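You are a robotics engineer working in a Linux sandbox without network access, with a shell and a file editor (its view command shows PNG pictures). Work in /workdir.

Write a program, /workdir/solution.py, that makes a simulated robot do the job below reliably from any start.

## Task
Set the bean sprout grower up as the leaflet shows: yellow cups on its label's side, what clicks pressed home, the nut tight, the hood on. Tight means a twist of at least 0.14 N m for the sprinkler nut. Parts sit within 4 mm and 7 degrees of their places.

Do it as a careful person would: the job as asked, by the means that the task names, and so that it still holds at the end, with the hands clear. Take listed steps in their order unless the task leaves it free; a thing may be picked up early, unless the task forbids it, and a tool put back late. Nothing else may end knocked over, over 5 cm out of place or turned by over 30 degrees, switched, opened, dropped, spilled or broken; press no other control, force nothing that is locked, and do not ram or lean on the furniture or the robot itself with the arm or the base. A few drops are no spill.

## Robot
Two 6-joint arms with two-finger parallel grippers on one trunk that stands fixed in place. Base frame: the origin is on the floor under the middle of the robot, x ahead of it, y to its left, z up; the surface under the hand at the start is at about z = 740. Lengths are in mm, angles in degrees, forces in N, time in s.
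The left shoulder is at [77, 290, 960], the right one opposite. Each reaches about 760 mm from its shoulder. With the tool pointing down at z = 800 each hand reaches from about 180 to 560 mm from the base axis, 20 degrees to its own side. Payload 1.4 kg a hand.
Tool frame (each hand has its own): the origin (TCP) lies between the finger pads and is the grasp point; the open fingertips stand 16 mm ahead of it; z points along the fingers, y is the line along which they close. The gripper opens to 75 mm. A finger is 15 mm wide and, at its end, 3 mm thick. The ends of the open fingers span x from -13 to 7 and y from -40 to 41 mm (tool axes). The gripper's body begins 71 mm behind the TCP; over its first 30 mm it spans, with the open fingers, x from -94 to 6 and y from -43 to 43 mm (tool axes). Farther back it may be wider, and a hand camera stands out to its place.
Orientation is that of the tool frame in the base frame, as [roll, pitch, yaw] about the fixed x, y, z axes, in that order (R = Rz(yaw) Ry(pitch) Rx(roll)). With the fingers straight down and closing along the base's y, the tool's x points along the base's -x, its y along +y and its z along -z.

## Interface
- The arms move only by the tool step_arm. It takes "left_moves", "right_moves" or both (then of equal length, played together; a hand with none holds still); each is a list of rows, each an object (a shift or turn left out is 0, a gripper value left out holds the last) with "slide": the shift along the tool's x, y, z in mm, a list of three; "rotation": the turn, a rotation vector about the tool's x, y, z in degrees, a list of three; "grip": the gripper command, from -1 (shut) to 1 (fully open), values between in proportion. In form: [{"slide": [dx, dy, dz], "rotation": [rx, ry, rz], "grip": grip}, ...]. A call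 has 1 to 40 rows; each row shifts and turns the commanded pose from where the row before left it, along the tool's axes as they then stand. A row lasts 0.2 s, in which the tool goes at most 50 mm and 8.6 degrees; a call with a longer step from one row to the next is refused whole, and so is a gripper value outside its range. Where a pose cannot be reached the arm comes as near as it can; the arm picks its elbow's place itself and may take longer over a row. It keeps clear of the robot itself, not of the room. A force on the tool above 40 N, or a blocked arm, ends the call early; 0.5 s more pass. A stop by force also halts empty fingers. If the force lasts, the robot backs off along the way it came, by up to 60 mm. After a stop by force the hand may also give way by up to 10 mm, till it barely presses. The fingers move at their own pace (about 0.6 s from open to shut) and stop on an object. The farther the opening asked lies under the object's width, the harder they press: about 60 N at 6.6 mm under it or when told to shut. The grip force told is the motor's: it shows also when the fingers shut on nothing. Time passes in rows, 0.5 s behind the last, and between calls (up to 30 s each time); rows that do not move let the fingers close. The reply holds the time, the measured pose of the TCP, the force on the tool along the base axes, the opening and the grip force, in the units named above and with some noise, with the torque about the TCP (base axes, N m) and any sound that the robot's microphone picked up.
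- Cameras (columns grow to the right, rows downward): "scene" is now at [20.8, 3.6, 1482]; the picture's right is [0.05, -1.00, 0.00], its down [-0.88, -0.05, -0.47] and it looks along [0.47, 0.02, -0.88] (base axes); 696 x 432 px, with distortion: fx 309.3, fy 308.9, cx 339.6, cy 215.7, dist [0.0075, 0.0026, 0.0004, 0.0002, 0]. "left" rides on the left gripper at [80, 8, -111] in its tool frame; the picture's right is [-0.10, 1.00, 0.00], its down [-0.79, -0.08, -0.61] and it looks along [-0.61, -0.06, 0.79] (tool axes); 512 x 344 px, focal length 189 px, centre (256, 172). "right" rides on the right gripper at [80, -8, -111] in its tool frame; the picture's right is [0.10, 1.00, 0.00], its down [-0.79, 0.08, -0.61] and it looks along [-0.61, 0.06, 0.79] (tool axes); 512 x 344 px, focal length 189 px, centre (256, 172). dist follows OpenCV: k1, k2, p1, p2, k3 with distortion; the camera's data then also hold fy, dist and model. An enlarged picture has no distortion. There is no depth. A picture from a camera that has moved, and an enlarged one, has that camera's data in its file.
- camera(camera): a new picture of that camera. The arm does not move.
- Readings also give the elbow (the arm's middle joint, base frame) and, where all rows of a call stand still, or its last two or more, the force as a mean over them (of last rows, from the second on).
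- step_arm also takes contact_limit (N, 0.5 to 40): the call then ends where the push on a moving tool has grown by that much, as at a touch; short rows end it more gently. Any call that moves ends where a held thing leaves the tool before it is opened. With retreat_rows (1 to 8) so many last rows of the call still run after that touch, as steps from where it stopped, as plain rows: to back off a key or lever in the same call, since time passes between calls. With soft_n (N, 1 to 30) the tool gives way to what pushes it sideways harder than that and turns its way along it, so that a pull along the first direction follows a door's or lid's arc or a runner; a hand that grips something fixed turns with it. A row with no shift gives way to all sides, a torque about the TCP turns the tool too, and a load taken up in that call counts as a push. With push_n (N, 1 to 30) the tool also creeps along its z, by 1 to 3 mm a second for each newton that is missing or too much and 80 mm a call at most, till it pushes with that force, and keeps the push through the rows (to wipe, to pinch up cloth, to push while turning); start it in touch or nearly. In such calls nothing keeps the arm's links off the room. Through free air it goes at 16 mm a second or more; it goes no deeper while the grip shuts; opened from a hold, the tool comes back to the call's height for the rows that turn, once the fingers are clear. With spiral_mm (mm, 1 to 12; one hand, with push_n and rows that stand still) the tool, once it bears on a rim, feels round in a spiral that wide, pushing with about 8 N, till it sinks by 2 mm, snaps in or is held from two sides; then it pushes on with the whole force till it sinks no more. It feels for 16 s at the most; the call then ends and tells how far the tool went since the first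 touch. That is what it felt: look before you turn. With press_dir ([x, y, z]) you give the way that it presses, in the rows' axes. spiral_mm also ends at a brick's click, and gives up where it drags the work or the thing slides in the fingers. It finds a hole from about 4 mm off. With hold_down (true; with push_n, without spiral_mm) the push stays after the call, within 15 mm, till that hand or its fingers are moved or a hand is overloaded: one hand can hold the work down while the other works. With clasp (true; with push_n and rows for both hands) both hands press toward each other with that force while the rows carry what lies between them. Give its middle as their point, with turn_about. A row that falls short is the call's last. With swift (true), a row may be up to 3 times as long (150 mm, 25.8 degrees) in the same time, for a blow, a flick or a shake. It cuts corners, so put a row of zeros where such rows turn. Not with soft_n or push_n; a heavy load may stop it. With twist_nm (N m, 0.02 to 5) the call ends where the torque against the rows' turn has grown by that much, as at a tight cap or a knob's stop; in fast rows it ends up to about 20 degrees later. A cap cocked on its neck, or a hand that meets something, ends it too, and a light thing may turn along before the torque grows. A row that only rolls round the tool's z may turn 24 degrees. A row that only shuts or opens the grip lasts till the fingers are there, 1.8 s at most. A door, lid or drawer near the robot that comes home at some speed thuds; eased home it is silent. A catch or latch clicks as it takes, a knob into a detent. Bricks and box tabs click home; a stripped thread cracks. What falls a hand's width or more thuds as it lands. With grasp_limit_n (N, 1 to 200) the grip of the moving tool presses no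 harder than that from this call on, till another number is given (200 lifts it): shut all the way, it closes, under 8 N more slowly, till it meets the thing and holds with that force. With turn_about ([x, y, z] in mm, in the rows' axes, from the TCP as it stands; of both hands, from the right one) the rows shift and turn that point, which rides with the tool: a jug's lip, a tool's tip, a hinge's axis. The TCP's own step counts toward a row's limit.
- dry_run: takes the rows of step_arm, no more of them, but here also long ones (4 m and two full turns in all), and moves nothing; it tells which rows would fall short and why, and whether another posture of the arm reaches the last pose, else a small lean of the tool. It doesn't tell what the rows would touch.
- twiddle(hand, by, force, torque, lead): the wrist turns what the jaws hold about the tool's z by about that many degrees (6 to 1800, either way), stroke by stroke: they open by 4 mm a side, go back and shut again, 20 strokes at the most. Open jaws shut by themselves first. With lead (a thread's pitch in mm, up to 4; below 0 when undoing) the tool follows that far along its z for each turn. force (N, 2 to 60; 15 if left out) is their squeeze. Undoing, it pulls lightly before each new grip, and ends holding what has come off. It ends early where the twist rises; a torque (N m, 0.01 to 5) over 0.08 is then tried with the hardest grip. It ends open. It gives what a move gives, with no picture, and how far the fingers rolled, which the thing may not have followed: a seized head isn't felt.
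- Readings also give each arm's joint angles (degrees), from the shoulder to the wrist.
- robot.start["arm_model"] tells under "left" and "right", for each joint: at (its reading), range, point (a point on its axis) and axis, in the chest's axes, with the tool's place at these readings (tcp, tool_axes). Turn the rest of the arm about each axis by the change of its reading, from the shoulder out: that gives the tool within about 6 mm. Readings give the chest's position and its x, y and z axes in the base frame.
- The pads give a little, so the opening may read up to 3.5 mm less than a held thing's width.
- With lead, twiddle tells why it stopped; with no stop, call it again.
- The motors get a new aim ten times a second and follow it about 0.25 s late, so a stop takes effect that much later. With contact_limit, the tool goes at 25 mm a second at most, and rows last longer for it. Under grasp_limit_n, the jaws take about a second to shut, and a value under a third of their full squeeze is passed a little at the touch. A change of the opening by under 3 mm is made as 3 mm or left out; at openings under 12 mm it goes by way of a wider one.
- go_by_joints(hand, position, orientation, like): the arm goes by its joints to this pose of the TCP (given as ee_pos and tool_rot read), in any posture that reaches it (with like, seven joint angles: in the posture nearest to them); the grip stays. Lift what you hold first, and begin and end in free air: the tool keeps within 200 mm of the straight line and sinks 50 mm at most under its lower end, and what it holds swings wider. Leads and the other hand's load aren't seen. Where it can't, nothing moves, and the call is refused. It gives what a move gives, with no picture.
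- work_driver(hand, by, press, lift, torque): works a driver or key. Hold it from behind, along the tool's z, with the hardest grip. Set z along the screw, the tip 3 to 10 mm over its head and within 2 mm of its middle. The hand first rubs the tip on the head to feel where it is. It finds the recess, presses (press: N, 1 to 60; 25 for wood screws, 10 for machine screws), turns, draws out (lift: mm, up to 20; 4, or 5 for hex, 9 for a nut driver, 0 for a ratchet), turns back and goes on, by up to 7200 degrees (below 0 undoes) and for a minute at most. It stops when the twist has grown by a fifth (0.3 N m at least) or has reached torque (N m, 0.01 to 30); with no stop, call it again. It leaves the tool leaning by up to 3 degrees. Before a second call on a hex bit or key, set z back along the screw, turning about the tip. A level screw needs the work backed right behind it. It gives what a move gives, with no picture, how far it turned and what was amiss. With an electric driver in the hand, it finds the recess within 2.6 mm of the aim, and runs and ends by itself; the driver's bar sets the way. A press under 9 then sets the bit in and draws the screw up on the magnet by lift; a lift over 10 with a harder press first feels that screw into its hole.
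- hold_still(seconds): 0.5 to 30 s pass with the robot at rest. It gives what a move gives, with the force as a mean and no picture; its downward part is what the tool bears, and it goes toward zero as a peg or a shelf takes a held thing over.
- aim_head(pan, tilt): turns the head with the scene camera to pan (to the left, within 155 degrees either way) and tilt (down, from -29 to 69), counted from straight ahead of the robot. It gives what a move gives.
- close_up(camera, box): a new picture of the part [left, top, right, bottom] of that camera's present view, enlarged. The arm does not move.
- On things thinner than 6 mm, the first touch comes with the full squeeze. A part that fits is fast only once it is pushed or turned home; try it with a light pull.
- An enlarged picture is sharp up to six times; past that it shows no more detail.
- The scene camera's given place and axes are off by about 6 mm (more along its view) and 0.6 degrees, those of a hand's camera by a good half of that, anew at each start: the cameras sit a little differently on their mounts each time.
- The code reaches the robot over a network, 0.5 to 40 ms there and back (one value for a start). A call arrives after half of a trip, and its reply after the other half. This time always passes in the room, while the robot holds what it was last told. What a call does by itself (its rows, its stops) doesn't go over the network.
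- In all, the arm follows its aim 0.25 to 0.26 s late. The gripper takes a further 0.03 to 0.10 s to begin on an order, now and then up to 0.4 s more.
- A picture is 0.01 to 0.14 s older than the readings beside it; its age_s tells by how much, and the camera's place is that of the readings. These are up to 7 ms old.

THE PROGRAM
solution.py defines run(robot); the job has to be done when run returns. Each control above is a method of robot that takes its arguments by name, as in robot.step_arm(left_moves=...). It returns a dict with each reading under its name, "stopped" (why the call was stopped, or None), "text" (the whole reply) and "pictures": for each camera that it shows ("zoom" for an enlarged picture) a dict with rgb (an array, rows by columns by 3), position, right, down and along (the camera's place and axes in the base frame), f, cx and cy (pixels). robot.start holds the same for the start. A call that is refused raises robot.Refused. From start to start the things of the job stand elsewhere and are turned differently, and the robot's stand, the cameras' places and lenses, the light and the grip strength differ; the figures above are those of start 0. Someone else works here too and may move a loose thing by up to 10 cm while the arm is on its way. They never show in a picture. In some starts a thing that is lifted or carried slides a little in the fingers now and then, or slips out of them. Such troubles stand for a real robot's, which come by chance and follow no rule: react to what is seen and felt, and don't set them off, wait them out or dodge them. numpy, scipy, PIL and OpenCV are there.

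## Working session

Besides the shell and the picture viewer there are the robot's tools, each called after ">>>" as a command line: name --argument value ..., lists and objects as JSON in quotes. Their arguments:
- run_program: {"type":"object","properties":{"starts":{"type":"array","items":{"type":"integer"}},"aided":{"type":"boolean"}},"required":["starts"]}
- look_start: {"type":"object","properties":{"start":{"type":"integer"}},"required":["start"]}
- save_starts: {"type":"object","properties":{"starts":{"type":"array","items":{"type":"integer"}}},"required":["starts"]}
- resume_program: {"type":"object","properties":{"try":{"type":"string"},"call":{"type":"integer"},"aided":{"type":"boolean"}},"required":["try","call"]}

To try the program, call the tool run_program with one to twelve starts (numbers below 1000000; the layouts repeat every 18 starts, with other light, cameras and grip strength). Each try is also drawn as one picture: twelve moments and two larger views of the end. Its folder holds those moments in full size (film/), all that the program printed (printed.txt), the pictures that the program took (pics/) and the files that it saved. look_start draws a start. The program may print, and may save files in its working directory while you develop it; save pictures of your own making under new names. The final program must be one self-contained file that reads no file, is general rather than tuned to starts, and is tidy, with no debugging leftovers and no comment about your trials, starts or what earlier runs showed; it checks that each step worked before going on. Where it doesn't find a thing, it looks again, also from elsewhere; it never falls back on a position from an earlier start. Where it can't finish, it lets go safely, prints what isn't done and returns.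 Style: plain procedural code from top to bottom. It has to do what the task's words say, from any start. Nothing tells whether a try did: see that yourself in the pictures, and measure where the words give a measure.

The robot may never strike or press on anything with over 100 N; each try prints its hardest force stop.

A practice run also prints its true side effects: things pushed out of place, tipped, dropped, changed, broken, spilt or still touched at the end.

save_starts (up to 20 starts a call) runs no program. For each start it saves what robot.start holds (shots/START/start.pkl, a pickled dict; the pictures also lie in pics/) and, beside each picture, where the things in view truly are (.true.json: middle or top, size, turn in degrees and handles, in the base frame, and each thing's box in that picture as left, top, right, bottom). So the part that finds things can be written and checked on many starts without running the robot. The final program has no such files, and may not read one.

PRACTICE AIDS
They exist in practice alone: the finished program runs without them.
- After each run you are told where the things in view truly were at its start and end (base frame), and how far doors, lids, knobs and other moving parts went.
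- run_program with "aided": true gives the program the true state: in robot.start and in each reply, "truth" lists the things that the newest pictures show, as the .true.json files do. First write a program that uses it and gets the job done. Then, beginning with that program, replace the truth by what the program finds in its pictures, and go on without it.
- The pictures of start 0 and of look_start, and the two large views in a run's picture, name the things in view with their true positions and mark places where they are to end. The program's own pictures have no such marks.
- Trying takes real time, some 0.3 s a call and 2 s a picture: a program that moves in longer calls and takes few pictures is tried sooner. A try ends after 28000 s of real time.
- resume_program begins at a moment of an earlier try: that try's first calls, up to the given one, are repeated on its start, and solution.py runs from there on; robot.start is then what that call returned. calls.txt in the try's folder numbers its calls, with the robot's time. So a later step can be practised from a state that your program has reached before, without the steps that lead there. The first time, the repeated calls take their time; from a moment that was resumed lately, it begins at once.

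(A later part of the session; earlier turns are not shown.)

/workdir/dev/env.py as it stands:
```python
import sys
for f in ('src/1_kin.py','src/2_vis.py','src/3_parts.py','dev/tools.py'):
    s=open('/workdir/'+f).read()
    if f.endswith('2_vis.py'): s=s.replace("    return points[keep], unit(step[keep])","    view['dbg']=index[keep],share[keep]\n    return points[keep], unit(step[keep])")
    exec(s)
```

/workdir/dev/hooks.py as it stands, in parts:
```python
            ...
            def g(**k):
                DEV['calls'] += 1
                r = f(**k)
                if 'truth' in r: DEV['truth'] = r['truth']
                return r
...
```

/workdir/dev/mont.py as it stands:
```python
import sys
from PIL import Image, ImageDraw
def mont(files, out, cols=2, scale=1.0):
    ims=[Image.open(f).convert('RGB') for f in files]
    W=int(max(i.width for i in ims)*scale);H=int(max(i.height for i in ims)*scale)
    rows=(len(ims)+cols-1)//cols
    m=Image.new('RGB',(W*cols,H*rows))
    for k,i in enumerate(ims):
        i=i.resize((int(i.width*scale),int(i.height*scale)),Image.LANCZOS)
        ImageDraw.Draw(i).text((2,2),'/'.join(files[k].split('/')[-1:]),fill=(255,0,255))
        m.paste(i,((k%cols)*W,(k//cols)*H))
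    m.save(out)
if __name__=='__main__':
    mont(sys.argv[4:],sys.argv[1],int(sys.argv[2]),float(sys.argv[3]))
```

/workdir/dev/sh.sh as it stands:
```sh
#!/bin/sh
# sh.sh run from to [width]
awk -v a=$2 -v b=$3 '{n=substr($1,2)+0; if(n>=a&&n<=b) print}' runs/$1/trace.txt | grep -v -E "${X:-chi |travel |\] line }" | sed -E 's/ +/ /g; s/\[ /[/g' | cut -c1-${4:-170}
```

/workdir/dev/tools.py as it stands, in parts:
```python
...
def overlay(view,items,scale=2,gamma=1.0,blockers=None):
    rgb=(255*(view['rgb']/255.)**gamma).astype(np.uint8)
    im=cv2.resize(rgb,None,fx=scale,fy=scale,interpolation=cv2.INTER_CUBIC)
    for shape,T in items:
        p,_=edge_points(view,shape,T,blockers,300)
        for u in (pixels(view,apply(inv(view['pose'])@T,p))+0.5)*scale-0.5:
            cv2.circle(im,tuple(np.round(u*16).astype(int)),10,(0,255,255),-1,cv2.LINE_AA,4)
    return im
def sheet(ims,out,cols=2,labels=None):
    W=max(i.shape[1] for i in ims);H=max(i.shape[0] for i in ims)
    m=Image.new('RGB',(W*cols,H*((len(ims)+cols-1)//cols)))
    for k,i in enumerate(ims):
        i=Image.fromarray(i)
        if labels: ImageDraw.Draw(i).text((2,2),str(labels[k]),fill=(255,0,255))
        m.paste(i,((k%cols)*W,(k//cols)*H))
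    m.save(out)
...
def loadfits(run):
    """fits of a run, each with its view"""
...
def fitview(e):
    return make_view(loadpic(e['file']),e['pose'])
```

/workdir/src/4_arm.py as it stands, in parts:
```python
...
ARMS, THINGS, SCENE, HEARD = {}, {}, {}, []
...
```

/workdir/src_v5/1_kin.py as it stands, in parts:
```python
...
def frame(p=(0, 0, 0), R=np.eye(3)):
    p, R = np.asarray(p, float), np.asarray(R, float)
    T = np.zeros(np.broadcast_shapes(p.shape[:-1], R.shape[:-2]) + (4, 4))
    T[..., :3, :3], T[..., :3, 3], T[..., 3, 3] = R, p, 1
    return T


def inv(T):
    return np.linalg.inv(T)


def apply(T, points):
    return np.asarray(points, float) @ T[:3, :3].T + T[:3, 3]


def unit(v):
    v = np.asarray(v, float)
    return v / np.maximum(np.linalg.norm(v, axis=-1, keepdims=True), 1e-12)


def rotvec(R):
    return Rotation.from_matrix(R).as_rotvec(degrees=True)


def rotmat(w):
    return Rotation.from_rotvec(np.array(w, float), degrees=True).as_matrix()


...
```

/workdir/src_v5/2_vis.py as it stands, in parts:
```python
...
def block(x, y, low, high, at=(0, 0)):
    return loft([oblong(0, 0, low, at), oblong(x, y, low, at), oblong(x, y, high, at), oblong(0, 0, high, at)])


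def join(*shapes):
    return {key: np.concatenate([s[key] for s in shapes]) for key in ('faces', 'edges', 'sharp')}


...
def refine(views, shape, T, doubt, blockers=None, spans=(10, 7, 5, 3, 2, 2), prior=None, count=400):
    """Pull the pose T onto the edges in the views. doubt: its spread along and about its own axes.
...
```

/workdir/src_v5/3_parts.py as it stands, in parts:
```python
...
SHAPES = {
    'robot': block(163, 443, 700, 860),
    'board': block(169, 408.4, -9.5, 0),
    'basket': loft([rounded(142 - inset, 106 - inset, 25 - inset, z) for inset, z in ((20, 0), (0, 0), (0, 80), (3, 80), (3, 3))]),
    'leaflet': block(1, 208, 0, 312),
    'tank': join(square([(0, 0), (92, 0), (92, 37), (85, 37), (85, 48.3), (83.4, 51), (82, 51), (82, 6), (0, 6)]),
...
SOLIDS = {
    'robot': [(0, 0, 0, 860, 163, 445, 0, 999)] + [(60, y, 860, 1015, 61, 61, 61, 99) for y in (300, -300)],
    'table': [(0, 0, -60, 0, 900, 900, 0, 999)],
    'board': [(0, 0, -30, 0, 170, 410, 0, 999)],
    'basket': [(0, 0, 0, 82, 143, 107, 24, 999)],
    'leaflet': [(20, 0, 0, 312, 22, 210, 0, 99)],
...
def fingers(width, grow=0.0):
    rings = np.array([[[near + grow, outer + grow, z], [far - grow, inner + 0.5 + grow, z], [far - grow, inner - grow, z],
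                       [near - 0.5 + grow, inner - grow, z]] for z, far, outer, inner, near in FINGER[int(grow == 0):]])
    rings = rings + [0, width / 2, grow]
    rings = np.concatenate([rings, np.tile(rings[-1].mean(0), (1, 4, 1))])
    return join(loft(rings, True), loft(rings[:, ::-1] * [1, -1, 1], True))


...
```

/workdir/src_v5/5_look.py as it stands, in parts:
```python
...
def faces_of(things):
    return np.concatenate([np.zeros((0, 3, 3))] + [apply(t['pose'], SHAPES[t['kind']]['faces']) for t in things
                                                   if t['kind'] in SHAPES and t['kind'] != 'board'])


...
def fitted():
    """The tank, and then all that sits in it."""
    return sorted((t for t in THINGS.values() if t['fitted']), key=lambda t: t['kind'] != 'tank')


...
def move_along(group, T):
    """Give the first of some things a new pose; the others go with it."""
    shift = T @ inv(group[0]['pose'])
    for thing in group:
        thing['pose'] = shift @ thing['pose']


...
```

View /tmp/a.png

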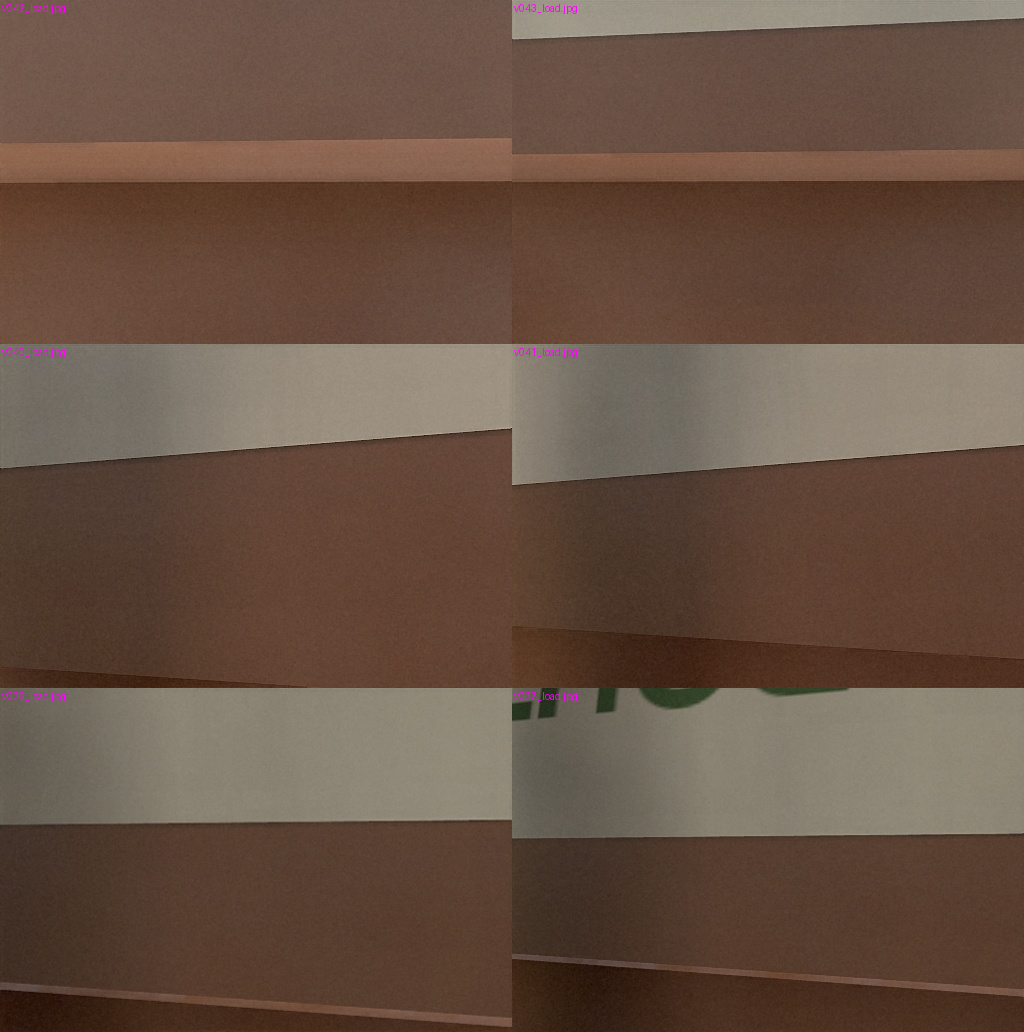

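```bash
cd /workdir && sed -i '/seen_bias(arm, base, place)  #D/d' src/7_job.py; grep -n "#D" src/*.py | grep -v -E "note\(|show\(|where\(" | cut -c1-140; echo; grep -B12 -A3 -m1 "TROUBLE the right arm fell" runs/050_start102/trace.txt | grep -v -E "chi|miss|base" | cut -c1-250; echo;  grep -B8 -A22 -m1 "TROUBLE no hand" runs/050_start107/trace.txt | grep -v -E "chi|miss|base|travel|sight" | cut -c1-170; echo;  grep -B8 -A12 -m1 "TROUBLE the hood" runs/050_start108/trace.txt | grep -v -E "chi|miss|base|sight" | cut -c1-170
```

```text
src/4_arm.py:79:    log_reply(arm, control, reply)  #D
src/4_arm.py:141:    log_lag(arm, way)  #D
src/6_survey.py:217:            raw = score; sup = weakest_support(view, form, T, blockers); col = standing_out(view, name, shape, T, blocke
src/6_survey.py:222:            DEV[id(T)] = 'raw %.2f sup %.2f col %.2f' % (raw, sup, col)  #D
src/6_survey.py:226:    why = DEV[id(T)]; [DEV.pop(id(f[2]), 0) for f in found]  #D
src/6_survey.py:234:        why += ' IMPLAUSIBLE %.2f' % score  #D
src/7_job.py:160:                        DEV['move'] = (lean, slant, lean_down, depth, costs.min())  #D
src/7_job.py:475:        truth_nut(thread, gap, skew)  #D
src/7_job.py:643:            checkpoint('nuton', done)  #D
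src/7_job.py:649:        checkpoint(step, done)  #D
src/7_job.py:653:    begin_log(robot)  #D
src/7_job.py:659:    sure = resume(robot, done)  #D
src/7_job.py:667:                report(robot)  #D

[468 744s] v208 sight 0.70 [0.7  0.64 1.09] [0.09 0.14 0.04] [2.94 2.77 2.38 0.46 0.49 0.7 ]
[468 744s] v209 placed 0.78 [ 0.06 -0.22  0.43] [-0.21 -0.28  0.45]
[468 744s] checkpoint cross
[468 744s] ===== nut
[468 744s] grip right nut lean 20 yaw 0 36 cost 142 116 25
[468 744s] plan right nut cost 142 lean 20 [ 523.29 -423.68  748.77]
[468 744s] travel right [ 506.53 -423.83  805.83] len 507 lack 0.0
[470 751s] v210 sight 0.88 [-0.27 -0.56 -3.13] [-0.61  0.53 -0.3 ] [4.15 3.87 2.62 1.08 1.1  2.06]
[474 759s] TROUBLE the right arm fell short
[474 759s] ===== nut
[478 762s] travel right [ 230. -480. 1020.] len 373 lack 0.0
[481 766s] v211 retank 0.65 [ 0.99  0.05 -0.05] 0.03032808221731405

[471 750s] move right nut 244 (np.int64(-5), -10, np.int64(5), 12, np.float64(191.78256834450406)) [ 418.84 -419.61  762.39]
[473 760s] ===== nut
[473 760s] plan left nut cost inf lean 35 [ 593.47 -376.53  741.23]
[473 760s] move left nut inf None None
[473 760s] move right nut inf None None
[473 760s] TROUBLE no hand can take the nut
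[473 760s] ===== nut
[480 768s] v212 retank 0.63 [0.2  0.06 0.15] 0.0014822394432613961
[483 768s] v213 nut 0.85 [ 590.41 -377.04  746.25] tilt 16 depth -5.3 raw 0.85 sup 0.74 col 0.97
[483 768s] grip right nut lean 40 yaw 180 36 cost 174 136 25
[483 768s] plan right nut cost 174 lean 40 [ 590.41 -377.04  746.25]
[488 779s] v215 near 0.83 [ 0.06 -0.27 -0.07] [-0.16  0.22 -4.91]
[490 782s] width 29.2
[492 784s] v216 load 0.79 [-0.37 -0.1  -0.61] [-0.26  0.17  0.26] [0.22 0.07 0.33 0.32 0.17 0.26] 29.2 6.8
[494 790s] v217 load 0.77 [ 0.05  0.   -0.09] [-0.05  0.05 -0.04] [0.22 0.07 0.34 0.32 0.18 0.26] 29.2 6.7

[781 1271s] LAG [ 36.14  23.16 107.78  -8.59  -3.44  -8.31] [ 36.19  28.42 111.18   3.88  -1.81  -8.04] ['t: 1270.9', 'stops so far: 1', 'stopped in row 4 (right hand): t
[781 1271s] REPLY step_arm stopped in row 4 (right hand): the arm was blocked; the commanded pose is now the measured one []
[782 1272s] press 10 [488.1    9.67 925.4 ]
[784 1273s] v310 scenetank 0.45 [-1.33  0.91 -0.12] [-0.02 -0.01 -0.6 ]
[784 1273s] v311 scenehood 0.31 [1.25 9.23 0.13] [48.71 28.97 54.69] [  6.24 -14.23   0.71]
[784 1273s] misfit (np.float64(53.78521052990732), np.float64(50.3726906793549))
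[786 1275s] v312 scenetank 0.47 [-1.03  1.22  0.  ] [-0.02 -0.   -0.38]
[786 1275s] v313 scenehood 0.29 [-1.61 -1.84 -1.14] [ 6.42  8.7  65.41] [ 4.3  -0.64 -1.38]
[786 1275s] TROUBLE the hood is not seen over the tank
[786 1275s] ===== hood
[791 1281s] travel right [ 475.4  -224.48  897.17] len 440 lack 0.6
[796 1292s] travel right [ 230. -480. 1020.] len 351 lack 0.0
[799 1296s] v314 retank 0.50 [0.74 0.26 0.04] -0.06932400216090269
[800 1296s] v315 hood 0.82 [ 484.99 -219.4   748.96] tilt 0 depth 0.4 raw 0.82 sup 0.75 col 0.93
[802 1296s] grip right hood lean 45 yaw 340 70 cost 79 29 30
[802 1296s] plan right hood cost 79 lean 45 [ 484.99 -219.4   748.96]
[802 1296s] travel right [ 452.62 -207.03  903.53] len 385 lack 0.0
```

```bash
cd /workdir && awk '/===== cross/{f=1} f' runs/050_start106/trace.txt | awk '/TROUBLE/{print;exit}{print}' | grep -E "plan|grip|line|lowered|pushed|felt|down|eased|load" | cut -c1-130 | awk '/line/{l=l" "$4$5$6;next}{if(l)print "   line"l; l="";print}' | cut -c1-220 | tail -42; echo; awk '/===== nut/{f=1} f' runs/050_start97/trace.txt | awk '/TROUBLE/{print;exit}{print}' | grep -E "plan|grip|line|lowered|pushed|felt|down|eased|load" | cut -c1-130 | awk '/line/{l=l" "$4$5$6;next}{if(l)print "   line"l; l="";print}' | cut -c1-220 | tail -32
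```

```text
[438 692s] grip right cross lean -30 yaw 270 270 cost 334 102 124
[438 692s] plan right cross cost 334 lean 30 [ 357.67 -308.54  753.26]
[449 712s] v202 load 0.80 [-0.62 -0.06 -0.06] [-0.03  0.59  0.31] [0.27 0.14 0.48 0.69 0.79 0.34] 11.2 51.2
[451 719s] v203 load 0.73 [0.04 0.04 0.06] [ 0.23 -0.16 -0.23] [0.29 0.17 0.53 0.77 0.86 0.36] 11.2 50.4
[455 722s] v206 load 0.74 [-0.08 -0.05  0.09] [0.17 0.25 0.04] [0.29 0.17 0.53 0.76 0.89 0.36] 11.2 51.0
   line [2.63-0.09] [0.360.73]gap [-0.99-1.03]gap [-1.18-0.73]gap [-0.32-0.75]gap [1.582.18]gap [1.610.6] [-2.-1.54]gap [-2.22-1.24]gap [-0.060.14]gap
[465 739s] lowered [ 1.1  -0.01 22.64] [ 0.57 -0.22 -0.01] F [-1.8, -1.0, 1.1] w 11.2
[467 742s] pushed [ 1.31 -0.19 23.5 ] [ 0.62 -1.41  1.57] F [-0.8, -0.9, -0.8] w 11.2
[469 761s] felt [ 5.76  5.65 25.39] [13.11 -7.51  5.64] F [-2.0, -1.0, -0.6] w 11.2
[472 763s] v209 load 0.74 [ 0.03 -0.01 -0.11] [ 0.02  0.59 -0.22] [0.3  0.17 0.51 0.77 1.06 0.36] 11.2 51.3
   line [2.841.21]gap [1.150.82]gap [-1.13-0.17]gap [0.860.54]gap [-0.480.59]gap [-1.64-0.02]gap [0.550.07]gap [0.42-0.32] [0.35-0.21]
[481 779s] lowered [-1.01  0.92 23.71] [ 0.93 -0.93  1.92] F [-6.8, -2.3, 1.4] w 11.2
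[483 782s] pushed [-0.71  1.81 24.93] [ 1.43 -0.99  1.96] F [6.0, 2.0, 1.8] w 11.2
[485 801s] felt [ 1.8  10.17 26.47] [ 9.83 -6.47  2.82] F [-1.8, -1.8, 1.3] w 11.2
[488 802s] v212 load 0.76 [-0.04 -0.03  0.02] [-0.17  0.42 -0.12] [0.28 0.15 0.5  0.73 1.01 0.36] 11.2 50.8
   line [2.16-1.46] [-2.81-0.81]gap [0.390.53]gap [-0.59-0.45]gap [0.36-0.17]
[493 812s] lowered [-1.28 -1.05 24.04] [-0.24 -1.87  1.2 ] F [-2.6, -0.6, 1.9] w 11.2
[495 815s] pushed [-1.13 -1.54 24.94] [-0.23 -1.96  1.16] F [3.3, 1.6, 1.5] w 11.2
[497 835s] felt [ 0.82  6.46 25.97] [ 9.26 -7.97  2.19] F [0.5, 0.0, 0.0] w 11.2
[500 836s] v215 load 0.75 [ 0.07  0.01 -0.13] [ 0.09 -0.5   0.02] [0.28 0.16 0.51 0.79 0.86 0.37] 11.2 50.8
   line [4.572.71]gap [1.391.61]gap [-2.41.25]gap [-3.170.19]gap [-0.63-0.98]gap [1.690.79]gap [0.90.25]gap [-0.03-0.03]gap
[508 850s] lowered [-0.96  2.31 23.65] [ 0.77 -0.23  0.31] F [-1.7, -1.1, 2.9] w 11.2
[510 853s] pushed [-1.09  3.8  24.85] [ 1.27 -0.21  0.41] F [2.7, 1.7, 1.3] w 11.2
[512 872s] felt [ 1.33 10.34 26.34] [ 9.5  -4.82  1.12] F [2.3, 0.8, 2.4] w 11.2
[515 874s] v218 load 0.76 [ 0.02 -0.01 -0.01] [0.11 0.18 0.03] [0.27 0.15 0.48 0.74 0.8  0.36] 11.2 50.6
   line [2.52-2.09] [-0.71-2.57]gap [-0.71-2.25]gap [-0.39-1.31]gap [-0.61-0.8] [-0.51-0.02]gap [-0.5-0.01]gap
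[522 886s] lowered [-1.34 -1.6  24.1 ] [-0.07  0.53 -0.56] F [2.6, 0.9, 2.7] w 11.2
[524 889s] pushed [-1.84 -0.56 24.81] [ 0.13  0.45 -0.51] F [4.8, 2.6, 0.9] w 11.2
[526 908s] felt [ 0.13  2.6  24.96] [ 8.16 -3.66 -0.06] F [2.9, -0.1, 1.9] w 11.2
[529 910s] v221 load 0.70 [ 0.12  0.08 -0.16] [ 0.06 -0.08 -0.03] [0.29 0.17 0.5  0.79 0.85 0.37] 11.2 51.1
   line [6.487.07]gap [2.332.86]gap [-0.7-0.] [-0.480.5] [1.310.07]gap [0.01-0.21]
[535 920s] lowered [ 0.29  2.87 23.54] [ 0.65 -0.19  0.03] F [-4.2, -2.4, 2.4] w 11.2
[537 923s] pushed [ 0.75  2.4  24.8 ] [ 0.75 -0.19 -0.07] F [2.5, 0.7, 0.7] w 11.2
[539 942s] felt [ 3.48 10.04 26.6 ] [ 9.01 -4.93  0.86] F [3.8, -0.8, 2.5] w 11.2

[588 1007s] grip right nut lean 40 yaw 180 30 cost 143 105 25
[588 1007s] plan right nut cost 143 lean 40 [ 511.84 -464.1   747.84]
[596 1021s] v231 load 0.55 [-0.53  0.01 -0.68] [-0.15 -1.31 -0.37] [0.34 0.09 0.53 0.71 0.23 0.7 ] 27.4 11.4
[598 1028s] v232 load 0.58 [ 0.15 -0.02 -0.15] [-0.42  0.09 -0.58] [0.33 0.09 0.49 0.61 0.23 0.59] 27.4 11.7
[602 1031s] v235 load 0.59 [ 0.34 -0.14 -0.54] [-0.87  0.14 -1.6 ] [0.3  0.12 0.45 0.66 0.23 0.55] 27.4 11.8
   line [-0.351.27]gap [0.9-0.67] [0.42-0.75] [0.07-0.36]
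[606 1039s] lowered [-0.98 -1.09  6.95] [ 0.47 -0.02  3.31] F [-3.0, -1.1, 3.2] w 27.4
[608 1041s] pushed [-1.21 -0.19  8.07] [0.48 0.18 3.21] F [-0.4, -0.1, 0.3] w 27.4
[611 1042s] v238 load 0.72 [-0.12  0.18  0.22] [-1.05  0.12 -0.84] [0.23 0.09 0.35 0.45 0.18 0.34] 27.4 11.4
   line [-2.521.9] [-1.390.43]gap [-1.160.2] [0.1-0.2]
[615 1051s] lowered [-0.32 -0.25  6.16] [-1.68  0.03  0.97] F [-3.2, -1.4, 3.2] w 27.4
[617 1053s] pushed [-0.63  0.27  6.97] [-1.68  0.13  0.77] F [-1.5, -0.6, -0.2] w 27.4
[620 1054s] v241 load 0.76 [-0.08  0.09  0.14] [-0.49  0.03 -0.32] [0.22 0.08 0.34 0.39 0.18 0.3 ] 27.4 12.2
   line [-1.450.49]gap [-1.470.14]gap [1.091.13]gap [1.020.85]gap [0.680.15]gap [-0.79-0.86]gap [-1.040.01]gap [-0.95-0.75]gap [-0.76-0.96]gap [-0.090.44]gap
[630 1073s] lowered [1.01 0.34 5.97] [-0.94  0.08 -0.73] F [-3.0, -2.7, 3.7] w 27.4
[632 1076s] pushed [0.63 0.16 6.89] [-0.99  0.29 -0.77] F [0.1, 0.2, 1.6] w 27.4
[635 1077s] v244 load 0.77 [-0.03  0.03  0.08] [-0.2   0.07 -0.14] [0.22 0.07 0.33 0.35 0.17 0.29] 27.4 12.3
   line [2.781.62]gap [1.810.77]gap [0.60.47]gap [-0.160.]
[639 1084s] lowered [-1.47  0.69  5.78] [-0.02  0.66 -0.07] F [-2.4, -2.0, 2.7] w 27.4
[641 1087s] pushed [-1.98  0.83  6.59] [-0.09  0.77 -0.11] F [-2.1, -0.4, 0.5] w 27.4
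[644 1088s] v247 load 0.78 [-0.04  0.    0.07] [-0.02  0.12 -0.04] [0.22 0.07 0.33 0.33 0.17 0.28] 27.4 12.0
   line [-2.06-0.99]gap [0.631.12]gap [0.561.58]gap [0.90.63]gap [-0.480.7] [-0.3-0.53]gap [-1.05-0.39]gap [-1.34-0.39]gap [-0.63-0.02]gap [-0.78-0.17]gap [0.10.43]gap
[655 1108s] lowered [ 2.74 -0.56  5.63] [-1.02 -0.51 -1.08] F [-3.7, -2.3, 3.8] w 27.4
[657 1110s] pushed [ 2.39 -1.3   6.63] [-1.01 -0.41 -1.08] F [-1.2, -0.9, -1.0] w 27.4
[660 1112s] v250 load 0.78 [-0.   -0.    0.02] [0.05 0.05 0.05] [0.22 0.07 0.33 0.35 0.17 0.29] 27.4 12.1
   line [1.891.21]gap [0.50.12]gap [0.40.33]gap [0.730.13]gap [-1.28-0.04]gap [0.050.77]gap [0.880.07]gap [-0.72-1.68]gap [0.550.43]gap [-0.230.1]
[670 1130s] lowered [-2.73  0.34  5.44] [-0.43  0.18 -1.36] F [-3.5, -1.3, 1.6] w 27.4
[672 1132s] pushed [-2.96  0.79  6.15] [-0.5   0.29 -1.39] F [-2.7, -0.8, -1.0] w 27.4
```

```bash
cd /workdir && awk '/===== hood/{f=1} f' runs/050_start108/trace.txt | awk '/TROUBLE/{print;exit}{print}' | grep -v -E "chi|miss |LAG" | cut -c1-170 | sed 's/np.float64//g'
```

```text
[735 1197s] ===== hood
[735 1197s] grip right hood lean 40 yaw 30 30 cost 62 25 24
[735 1197s] plan right hood cost 62 lean 40 [ 480.86 -221.09  748.92]
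[735 1197s] travel right [ 453.57 -236.82  906.52] len 246 lack 0.0
[737 1201s] v285 sight 0.75 [ 1.16 -3.88 -1.24] [ 0.02 -0.15 -0.25] [4.42 3.85 2.89 1.08 1.11 2.06]
[741 1206s] v286 near 0.73 [-0.96  2.75  0.11] [ 0.47 -3.33 -6.41]
[743 1208s] width 27.3
[745 1210s] v287 load 0.71 [-0.64 -0.09  0.21] [ 0.18 -0.07 -0.1 ] [0.15 0.22 0.33 0.16 0.19 0.11] 27.3 60.2
[745 1210s] travel right [ 475.54   -1.48 1040.89] len 375 lack 0.0
[747 1215s] v288 scenetank 0.55 [-0.8   0.78 -1.5 ] [-0.01 -0.   -0.47]
[748 1215s] v289 scenehood 0.68 [ 0.68 -3.04 -1.01] [ -1.8   -2.95 159.75] [-1.41  1.14  0.51]
[751 1220s] v290 scenetank 0.49 [-1.15  1.51  0.15] [-0.01  0.   -0.29]
[751 1220s] v291 scenehood 0.63 [-0.58  0.6  -1.45] [-3.39 -1.16 57.66] [-0.04  0.42 -0.04]
[751 1220s] misfit ((3.454346414297916), (22.374990647207216))
[753 1222s] v292 scenetank 0.49 [-1.18  1.43  0.18] [-0.   -0.   -0.35]
[753 1222s] v293 scenehood 0.63 [-0.44  0.42 -0.44] [-2.98 -1.37 57.34] [-0.12  0.36  0.1 ]
[753 1222s] misfit ((3.142945183072058), (22.10347969701204))
[755 1223s] v294 scenetank 0.48 [-1.15  1.22  0.32] [-0.02 -0.   -0.52]
[755 1223s] v295 scenehood 0.63 [ 0.17  0.23 -0.34] [-2.33 -1.29 57.5 ] [-0.17  0.25  0.45]
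[755 1223s] misfit ((3.03504113985295), (22.15724298369228))
[757 1225s] v296 scenetank 0.46 [-0.99  1.03  0.14] [-0.03  0.   -0.66]
[757 1225s] v297 scenehood 0.65 [ 1.62 -2.09  0.32] [ 3.06  1.04 62.93] [ 0.18 -0.57  0.03]
[757 1225s] misfit ((3.1162031590535832), (28.111541967722175))
[759 1226s] v298 scenetank 0.47 [-1.33  1.85 -0.29] [-0.01  0.01 -0.17]
[759 1226s] v299 scenehood 0.63 [ 0.68 -1.22  0.76] [ 0.56  0.55 61.67] [ 0.31 -0.08 -0.62]
[759 1226s] misfit ((1.5337048058280658), (26.276410111896396))
[760 1229s] down [ 7.82  6.62 12.18] [ 1.14 -1.58  0.6 ] F [0.1, 0.8, 0.3] w 27.3
[761 1233s] REPLY step_arm None ['the right tool went since the first touch=[7.6, 6.1, -1.1]']
[762 1234s] felt [29.28 19.3  14.78] [ 3.83 -6.29  0.45] F [-1.1, -1.4, -4.8] w 27.3
[763 1235s] press 3 [486.83  11.   925.  ]
[764 1236s] press 6 [486.04  11.11 923.89]
[765 1238s] press 10 [485.15  11.31 922.58]
[767 1239s] v300 scenetank 0.48 [-0.55  1.06 -1.46] [-0.03 -0.   -0.36]
[767 1239s] v301 scenehood 0.32 [ 2.04 -6.21  1.65] [30.24 13.37 51.07] [ 1.2  -6.53  0.04]
[767 1239s] misfit ((30.997896737247814), (27.179811736866377))
[769 1241s] v302 scenetank 0.41 [-1.15  1.03 -0.06] [-0.02  0.01 -0.66]
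[769 1241s] v303 scenehood 0.36 [-2.06 -3.43 -0.99] [ 6.74  4.14 65.35] [-2.15 -1.08 -0.04]
[769 1241s] misfit ((6.848355310757242), (34.429481308130285))
[771 1243s] v304 scenetank 0.49 [-1.01  1.21  0.02] [-0.01 -0.   -0.43]
[771 1243s] v305 scenehood 0.40 [ 1.21 -5.05  0.37] [ 2.56 -5.36 63.37] [-2.79  0.65 -0.37]
[771 1243s] misfit ((6.07908810657743), (32.746648541134434))
[773 1244s] v306 scenetank 0.48 [-0.69  1.25 -0.28] [-0.01  0.02 -0.35]
[773 1244s] v307 scenehood 0.41 [-1.31  0.94  0.18] [ 1.54 -0.84 63.86] [ 0.24 -0.54  0.59]
[773 1244s] misfit ((2.480636437537072), (29.07650878364434))
[775 1246s] v308 scenetank 0.46 [-0.82  1.29 -0.2 ] [-0.01  0.   -0.27]
[775 1246s] v309 scenehood 0.44 [-1.19 -0.42 -0.49] [-0.73  1.36 62.57] [1.29 1.05 0.34]
[775 1246s] misfit ((1.9364640678782195), (30.24412829994672))
[776 1249s] down [21.2   5.02 17.66] [ 0.69 -4.27  0.15] F [-0.9, -1.2, 3.5] w 27.3
[777 1266s] REPLY step_arm None ['the right tool went since the first touch=[6.2, 7.2, -6.6]']
[778 1266s] felt [45.52 19.17 17.83] [  4.05 -12.4   -0.1 ] F [0.1, 0.1, -1.4] w 27.4
[779 1268s] press 3 [486.19   8.82 923.13]
[780 1269s] press 6 [485.9    8.63 921.82]
[781 1271s] REPLY step_arm stopped in row 4 (right hand): the arm was blocked; the commanded pose is now the measured one []
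[782 1272s] press 10 [488.1    9.67 925.4 ]
[784 1273s] v310 scenetank 0.45 [-1.33  0.91 -0.12] [-0.02 -0.01 -0.6 ]
[784 1273s] v311 scenehood 0.31 [1.25 9.23 0.13] [48.71 28.97 54.69] [  6.24 -14.23   0.71]
[784 1273s] misfit ((53.78521052990732), (50.3726906793549))
[786 1275s] v312 scenetank 0.47 [-1.03  1.22  0.  ] [-0.02 -0.   -0.38]
[786 1275s] v313 scenehood 0.29 [-1.61 -1.84 -1.14] [ 6.42  8.7  65.41] [ 4.3  -0.64 -1.38]
[786 1275s] TROUBLE the hood is not seen over the tank
```

```bash
cd /workdir && for r in runs/047_* runs/050_*; do echo -n "${r##*start} "; awk '/===== hood/{f=1} f' $r/trace.txt | sed 's/np.float64//g' | awk '/plan/{printf "L%s ", $9} /misfit/{gsub(/[(),]/,""); printf "m%.1f/%.0f ", $4,$5} / down | felt /{gsub(/[\[\]]/," "); printf "%s(%.0f %.0f %.0f) ", $3,$4,$5,$6} /TROUBLE/{printf "T "}' | cut -c1-250; echo; done | grep -v '^$'
```

```text
73 L35 m1.4/25 down(-0 1 1) m1.2/2 
74 L40 m2.5/25 m1.0/26 down(0 2 1) m1.3/0 
75 
76 L35 m4.5/26 m2.1/24 m1.8/24 down(9 -8 17) felt(17 -12 17) m16.9/25 m5.0/29 m4.2/28 m6.3/27 m4.9/23 m3.0/24 down(-4 -0 13) felt(-3 0 8) m4.0/15 m1.9/24 down(-4 1 12) felt(-3 2 10) m3.5/15 m1.2/25 down(-4 -1 12) felt(-3 3 9) m3.3/15 T T L35 m8.6/31 m6.
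77 
78 L55 m2.9/23 m4.2/20 m2.7/22 m1.9/22 down(-1 -0 -3) m1.1/-1 
79 L35 m1.6/21 down(0 -0 -3) m2.9/-2 
81 L25 m2.1/24 m1.9/24 down(-2 -0 -1) m1.7/0 
83 L45 m2.9/24 m3.8/21 m3.0/21 m2.1/27 m1.8/27 down(0 3 0) m4.8/-4 m3.8/20 m1.5/24 down(1 0 2) m2.4/-4 
86 L35 m2.9/22 m1.7/21 down(1 -2 -2) m1.9/-2 
87 L40 m3.5/21 m3.5/25 m1.0/23 down(-0 1 -1) m1.7/-1 
93 L35 m1.5/22 down(-1 -1 -0) m1.7/-0 
100 L45 m2.5/24 m2.5/20 m2.7/22 m0.7/23 down(0 -0 -2) m0.5/-3 
102 L35 L35 m2.6/25 m2.1/24 m2.0/24 m1.4/24 down(-1 1 1) m0.9/1 
103 L35 m4.0/19 m3.1/21 m2.9/22 m1.6/23 down(1 0 1) m1.5/0 
104 L35 m3.9/23 m4.2/24 m3.9/24 m2.0/24 down(-1 0 -0) m1.3/-0 
106 L50 m1.9/26 down(1 0 1) m0.7/-0 
107 L50 m2.2/26 m1.7/27 down(1 1 2) m1.7/3 
108 L40 m3.5/22 m3.1/22 m3.0/22 m3.1/28 m1.5/26 down(8 7 12) felt(29 19 15) m31.0/27 m6.8/34 m6.1/33 m2.5/29 m1.9/30 down(21 5 18) felt(46 19 18) m53.8/50 T L45 m1.9/26 down(2 0 0) m1.2/0 
111 L35 m2.1/27 m1.4/26 down(1 1 2) m0.9/1 
94 L30 m1.3/23 down(-1 0 1) m1.5/1 
96 L55 m3.8/19 m2.7/22 m1.2/26 down(-1 -1 -2) m2.2/-0 
97 L35 m0.8/24 down(0 0 1) m1.0/0 
98 L35 m1.1/25 down(1 1 3) m1.1/2 
```

```bash
cd /workdir && python3 dev/mont.py /tmp/a.png 2 1.2 runs/050_start108/v298_scenetank.jpg runs/050_start108/v299_scenehood.jpg runs/050_start108/v301_scenehood.jpg runs/050_start108/v309_scenehood.jpg; dev/sh.sh 050_start108 757 761 200
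```

```text
bash: dev/sh.sh: Permission denied
```

View /tmp/a.png

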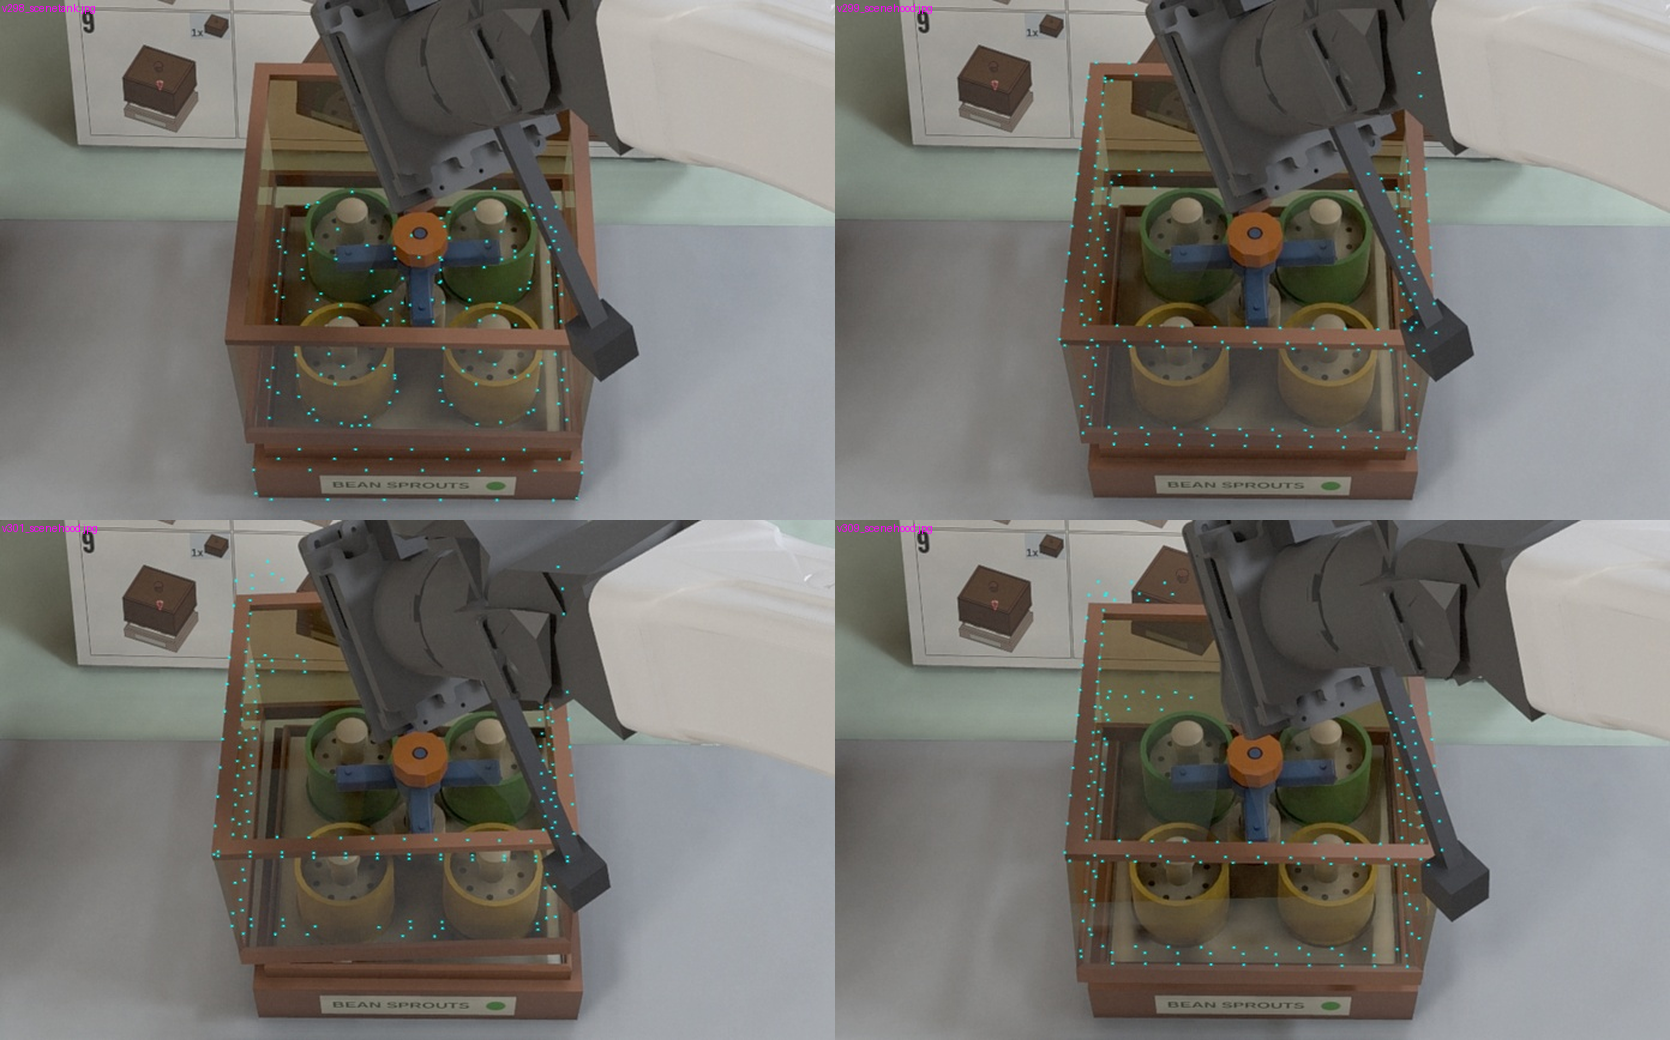

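```bash
cd /workdir && cat > dev/h5.py <<'EOF'
exec(open('/workdir/dev/env.py').read())
for f in ('4_arm','5_look','6_survey','7_job'): exec(open('/workdir/src/%s.py'%f).read())
run='runs/'+sys.argv[1]; E=loadfits(run); IMS=[]
for n,e in E.items():
    if e['tag']!='scenehood' or (len(sys.argv)>2 and n>int(sys.argv[2])): continue
    view=fitview(e); THINGS.clear()
    for k,(kind,pose,ft) in e['things'].items(): THINGS[k]=dict(name=k,kind=kind,pose=pose,fitted=ft,solids=SOLIDS[kind])
    a=[a for a in e['arms'].values() if a['held']][0]
    bl=np.concatenate([apply(a['tool'], join(fingers(a['width'], 0.8), block(50, 52, -101, -58, (-42, 0)))['faces']),faces_of(fitted())])
    tank=THINGS['tank']['pose']; print(n,'%.2f'%e['score'],(inv(tank)@e['T'])[:3,3],rotvec((inv(tank)@e['T'])[:3,:3]))
    rng=np.random.default_rng(0); res=[]
    for d in rng.normal(size=(14,3))*1.3:
        top=frame([0,0,102]); G=e['T']@top@frame([0,0,0],rotmat(d*[1,1,.3]))@inv(top)
        T,sc,info=refine([view],SHAPES['hood'],G,[3,3,3,1.5,1.5,1.5],bl,(4,3,3,2,2),count=600); res.append((sc,T))
    res.sort(key=lambda r:-r[0])
    for sc,T in res[:2]+res[6:7]: print('     %.3f'%sc,(inv(tank)@T)[:3,3],rotvec((inv(tank)@T)[:3,:3]))
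    IMS=[overlay(view,[(SHAPES['hood'],T)],2,0.7,bl)[100:,300:1100] for T in (e['T'],res[0][1])]
sheet(IMS,'/tmp/a.png',2)
EOF
python3 dev/h5.py 050_start108 299
```

```text
289 0.68 [ -1.8   -2.95 159.75] [-1.41  1.14  0.51]
     0.670 [ -1.7   -2.93 159.6 ] [-1.43  1.14  0.5 ]
     0.668 [ -1.74  -2.94 159.64] [-1.43  1.15  0.5 ]
     0.667 [ -1.71  -2.95 159.61] [-1.44  1.14  0.49]
291 0.63 [-3.39 -1.16 57.66] [-0.04  0.42 -0.04]
     0.637 [-3.3  -1.21 57.47] [-0.08  0.42 -0.07]
     0.637 [-3.24 -1.19 57.4 ] [-0.06  0.42 -0.07]
     0.635 [-3.26 -1.25 57.44] [-0.1   0.42 -0.08]
293 0.63 [-2.98 -1.37 57.34] [-0.12  0.36  0.1 ]
     0.645 [-2.96 -1.41 57.29] [-0.15  0.37  0.07]
     0.643 [-3.05 -1.42 57.41] [-0.16  0.38  0.07]
     0.642 [-2.89 -1.45 57.23] [-0.19  0.35  0.06]
295 0.63 [-2.33 -1.29 57.5 ] [-0.17  0.25  0.45]
     0.633 [-2.37 -1.34 57.53] [-0.21  0.27  0.4 ]
     0.633 [-2.21 -1.37 57.36] [-0.24  0.24  0.39]
     0.631 [-2.29 -1.33 57.44] [-0.21  0.25  0.4 ]
297 0.65 [ 3.06  1.04 62.93] [ 0.18 -0.57  0.03]
     0.667 [ 2.99  1.   62.94] [ 0.18 -0.55  0.01]
     0.667 [ 3.13  1.03 62.78] [ 0.2  -0.56  0.02]
     0.663 [ 3.16  0.96 62.78] [ 0.14 -0.57  0.  ]
299 0.63 [ 0.56  0.55 61.67] [ 0.31 -0.08 -0.62]
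     0.627 [ 0.66  0.64 61.49] [ 0.35 -0.07 -0.63]
     0.625 [ 0.62  0.62 61.55] [ 0.34 -0.07 -0.63]
     0.624 [ 0.72  0.61 61.45] [ 0.33 -0.09 -0.63]
```

View /tmp/a.png

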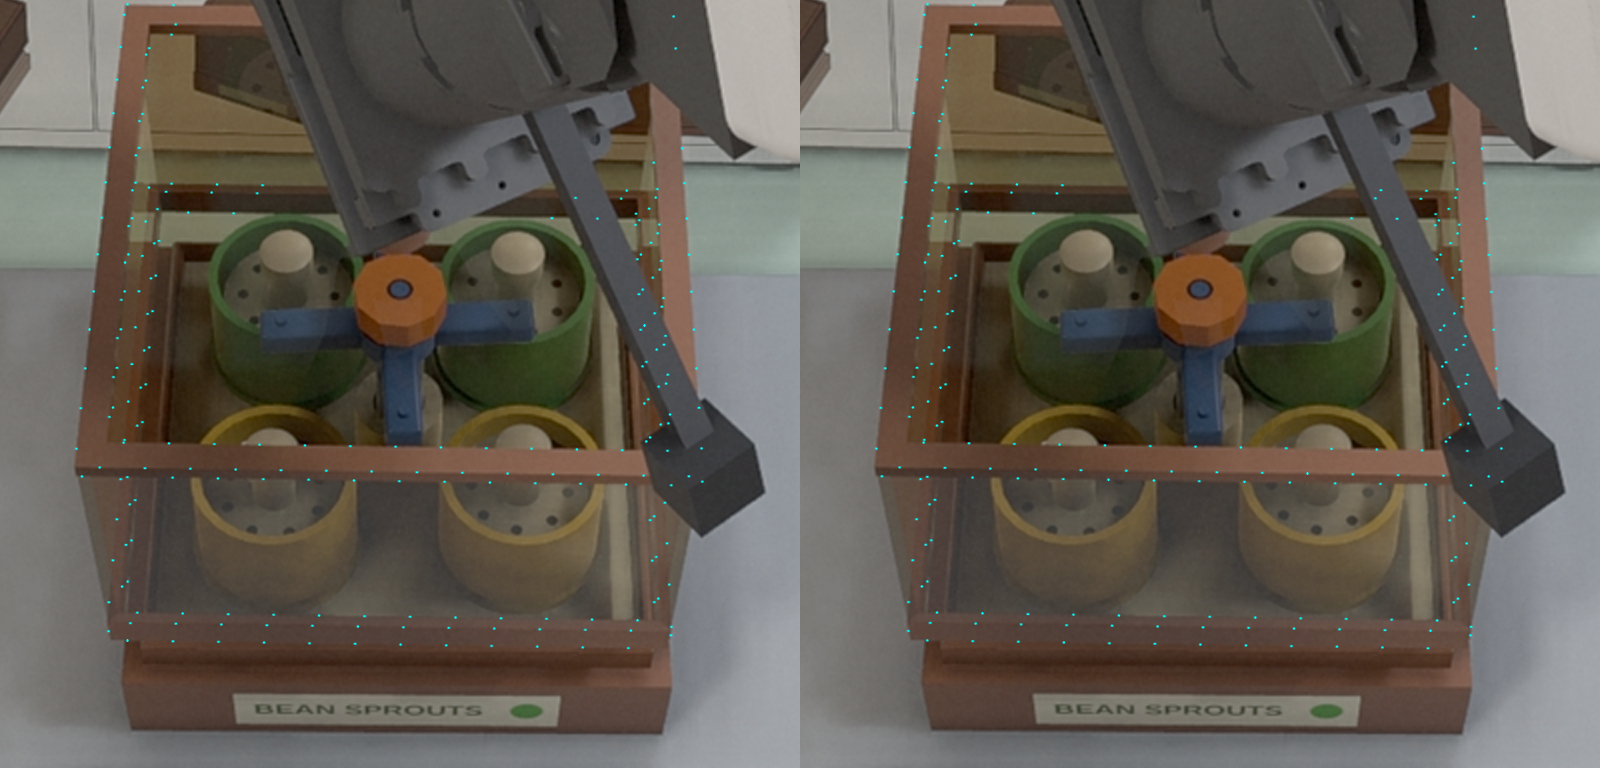

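```bash
cd /workdir && cat > dev/h6.py <<'EOF'
exec(open('/workdir/dev/env.py').read())
for f in ('4_arm','5_look','6_survey','7_job'): exec(open('/workdir/src/%s.py'%f).read())
for run in sorted(glob.glob('runs/050_*')):
    E=loadfits(run); G=[];O=[];W=[];S=[]
    ns=[n for n,e in E.items() if e['tag']=='scenetank' and n+1 in E and E[n+1]['tag']=='scenehood'][:6]
    for n in ns:
        e=E[n]; view=fitview(e); THINGS.clear()
        for k,(kind,pose,ft) in E[n+1]['things'].items(): THINGS[k]=dict(name=k,kind=kind,pose=pose,fitted=ft,solids=SOLIDS[kind])
        a=[a for a in e['arms'].values() if a['held']][0]
        hand=apply(a['tool'], join(fingers(a['width'], 0.8), block(50, 52, -101, -58, (-42, 0)))['faces'])
        tank=THINGS['tank']['pose']
        H=e['T']@inv(tank)@E[n+1]['T']     # hood in this view's frame
        move_along(fitted(),e['T'])
        bl=np.concatenate([hand,faces_of(fitted()[1:]),apply(H,SHAPES['hood']['faces'])])
        T,sc,info=refine([view],SHAPES['tank'],e['T'],[6,6,2,.2,.2,1.5],bl,(4,3,3,2,2),tank,count=500)
        f=lambda T:np.r_[(inv(tank)@T)[:3,3],rotvec((inv(tank)@T)[:3,:3])[2]]
        ray=unit(tank[:3,3]-view['pose'][:3,3]); g=lambda T:np.r_[f(T)[:2]-(tank[:3,:3].T@ray)[:2]*f(T)[2]/ray[2],f(T)[2:]]
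        G.append(g(e['T']));O.append(g(T));S.append(sc)
    G,O=np.array(G),np.array(O)
    print(run[-3:],len(G),'group',G.mean(0),G.std(0),' tank-group',(O-G).mean(0),'sd',O.std(0),'%.2f'%np.mean(S))
EOF
python3 dev/h6.py
```

```text
100 6 group [ 2.89  1.66  0.02 -0.47] [0.28 0.23 0.7  0.08]  tank-group [ 0.25 -0.02 -0.63  0.03] sd [0.29 0.26 0.67 0.09] 0.55
102 6 group [ 0.16  0.04 -0.71  0.09] [0.11 0.11 0.39 0.03]  tank-group [-0.04  0.24  0.33 -0.08] sd [0.11 0.12 0.25 0.04] 0.55
103 6 group [ 0.96 -0.2  -0.09  0.23] [0.26 0.14 0.2  0.13]  tank-group [ 0.67  0.17 -0.33 -0.17] sd [0.52 0.23 0.67 0.05] 0.49
104 6 group [-0.14  0.97 -0.02  0.14] [0.15 0.24 0.1  0.1 ]  tank-group [-0.04  0.2  -0.46 -0.07] sd [0.23 0.13 0.33 0.05] 0.56
106 3 group [-0.59  0.84 -0.16 -0.15] [0.12 0.09 0.12 0.03]  tank-group [-0.   -0.2  -0.53  0.09] sd [0.23 0.1  0.18 0.06] 0.56
107 4 group [0.28 0.03 0.29 0.04] [0.04 0.02 0.14 0.02]  tank-group [-0.01  0.21  0.19  0.09] sd [0.07 0.22 0.31 0.06] 0.60
108 6 group [-1.2   1.3  -0.17 -0.41] [0.3  0.35 0.62 0.16]  tank-group [-0.05 -0.35 -0.23  0.01] sd [0.2  0.31 0.4  0.08] 0.54
111 4 group [ 0.42  0.44 -0.2  -0.21] [0.16 0.21 0.09 0.02]  tank-group [ 0.04 -0.    0.05 -0.13] sd [0.25 0.15 0.52 0.08] 0.53
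t94 3 group [ 0.44 -0.74 -0.66  0.09] [0.04 0.08 0.11 0.02]  tank-group [ 0.25  0.03 -0.74 -0.1 ] sd [0.11 0.07 0.29 0.01] 0.67
t96 5 group [ 2.2   3.1   0.4  -0.19] [0.27 0.3  0.8  0.11]  tank-group [ 0.1  -0.67 -1.11  0.  ] sd [0.23 0.16 0.29 0.09] 0.55
t97 3 group [-0.33  2.43 -0.33 -0.74] [0.09 0.28 0.22 0.03]  tank-group [ 0.3   0.35  0.36 -0.2 ] sd [0.08 0.78 0.54 0.02] 0.54
t98 3 group [-1.91  2.11 -1.08  0.1 ] [0.17 0.16 0.59 0.06]  tank-group [ 0.   -0.23  0.58 -0.16] sd [0.27 0.23 0.32 0.12] 0.54
```

```bash
cd /workdir && for r in runs/047_* runs/050_*; do echo -n "${r##*start}: "; grep scenehood $r/trace.txt | awk '{printf "%s ", $5}' | cut -c1-100; echo; done | grep -v '^$' | paste - - | cut -c1-200
```

```text
73: 0.71 0.66 0.65 	74: 0.72 0.68 0.66 0.69 
75: 	76: 0.78 0.74 0.75 0.74 0.43 0.53 0.63 0.70 0.76 0.76 0.77 0.76 0.76 0.74 0.76 0.41 0.58 0.70 0.71 0.50 
77: 	78: 0.70 0.67 0.68 0.68 0.68 0.69 
79: 0.71 0.76 0.73 	81: 0.72 0.70 0.69 0.64 
83: 0.71 0.69 0.69 0.68 0.69 0.68 0.71 0.70 0.70 0.73 	86: 0.77 0.71 0.73 0.73 
87: 0.73 0.75 0.72 0.74 0.69 	93: 0.72 0.72 0.79 
100: 0.70 0.62 0.64 0.63 0.65 0.69 	102: 0.83 0.83 0.80 0.79 0.84 0.78 
103: 0.73 0.69 0.70 0.70 0.72 0.70 	104: 0.72 0.69 0.69 0.70 0.71 0.68 
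106: 0.72 0.63 0.70 	107: 0.74 0.66 0.62 0.63 
108: 0.68 0.63 0.63 0.63 0.65 0.63 0.32 0.36 0.40 0.41 0.44 0.31 0.29 0.72 0.72 0.73 	111: 0.67 0.68 0.68 0.67 
94: 0.86 0.82 0.76 	96: 0.72 0.69 0.69 0.69 0.66 
97: 0.76 0.75 0.74 	98: 0.69 0.69 0.65 
```

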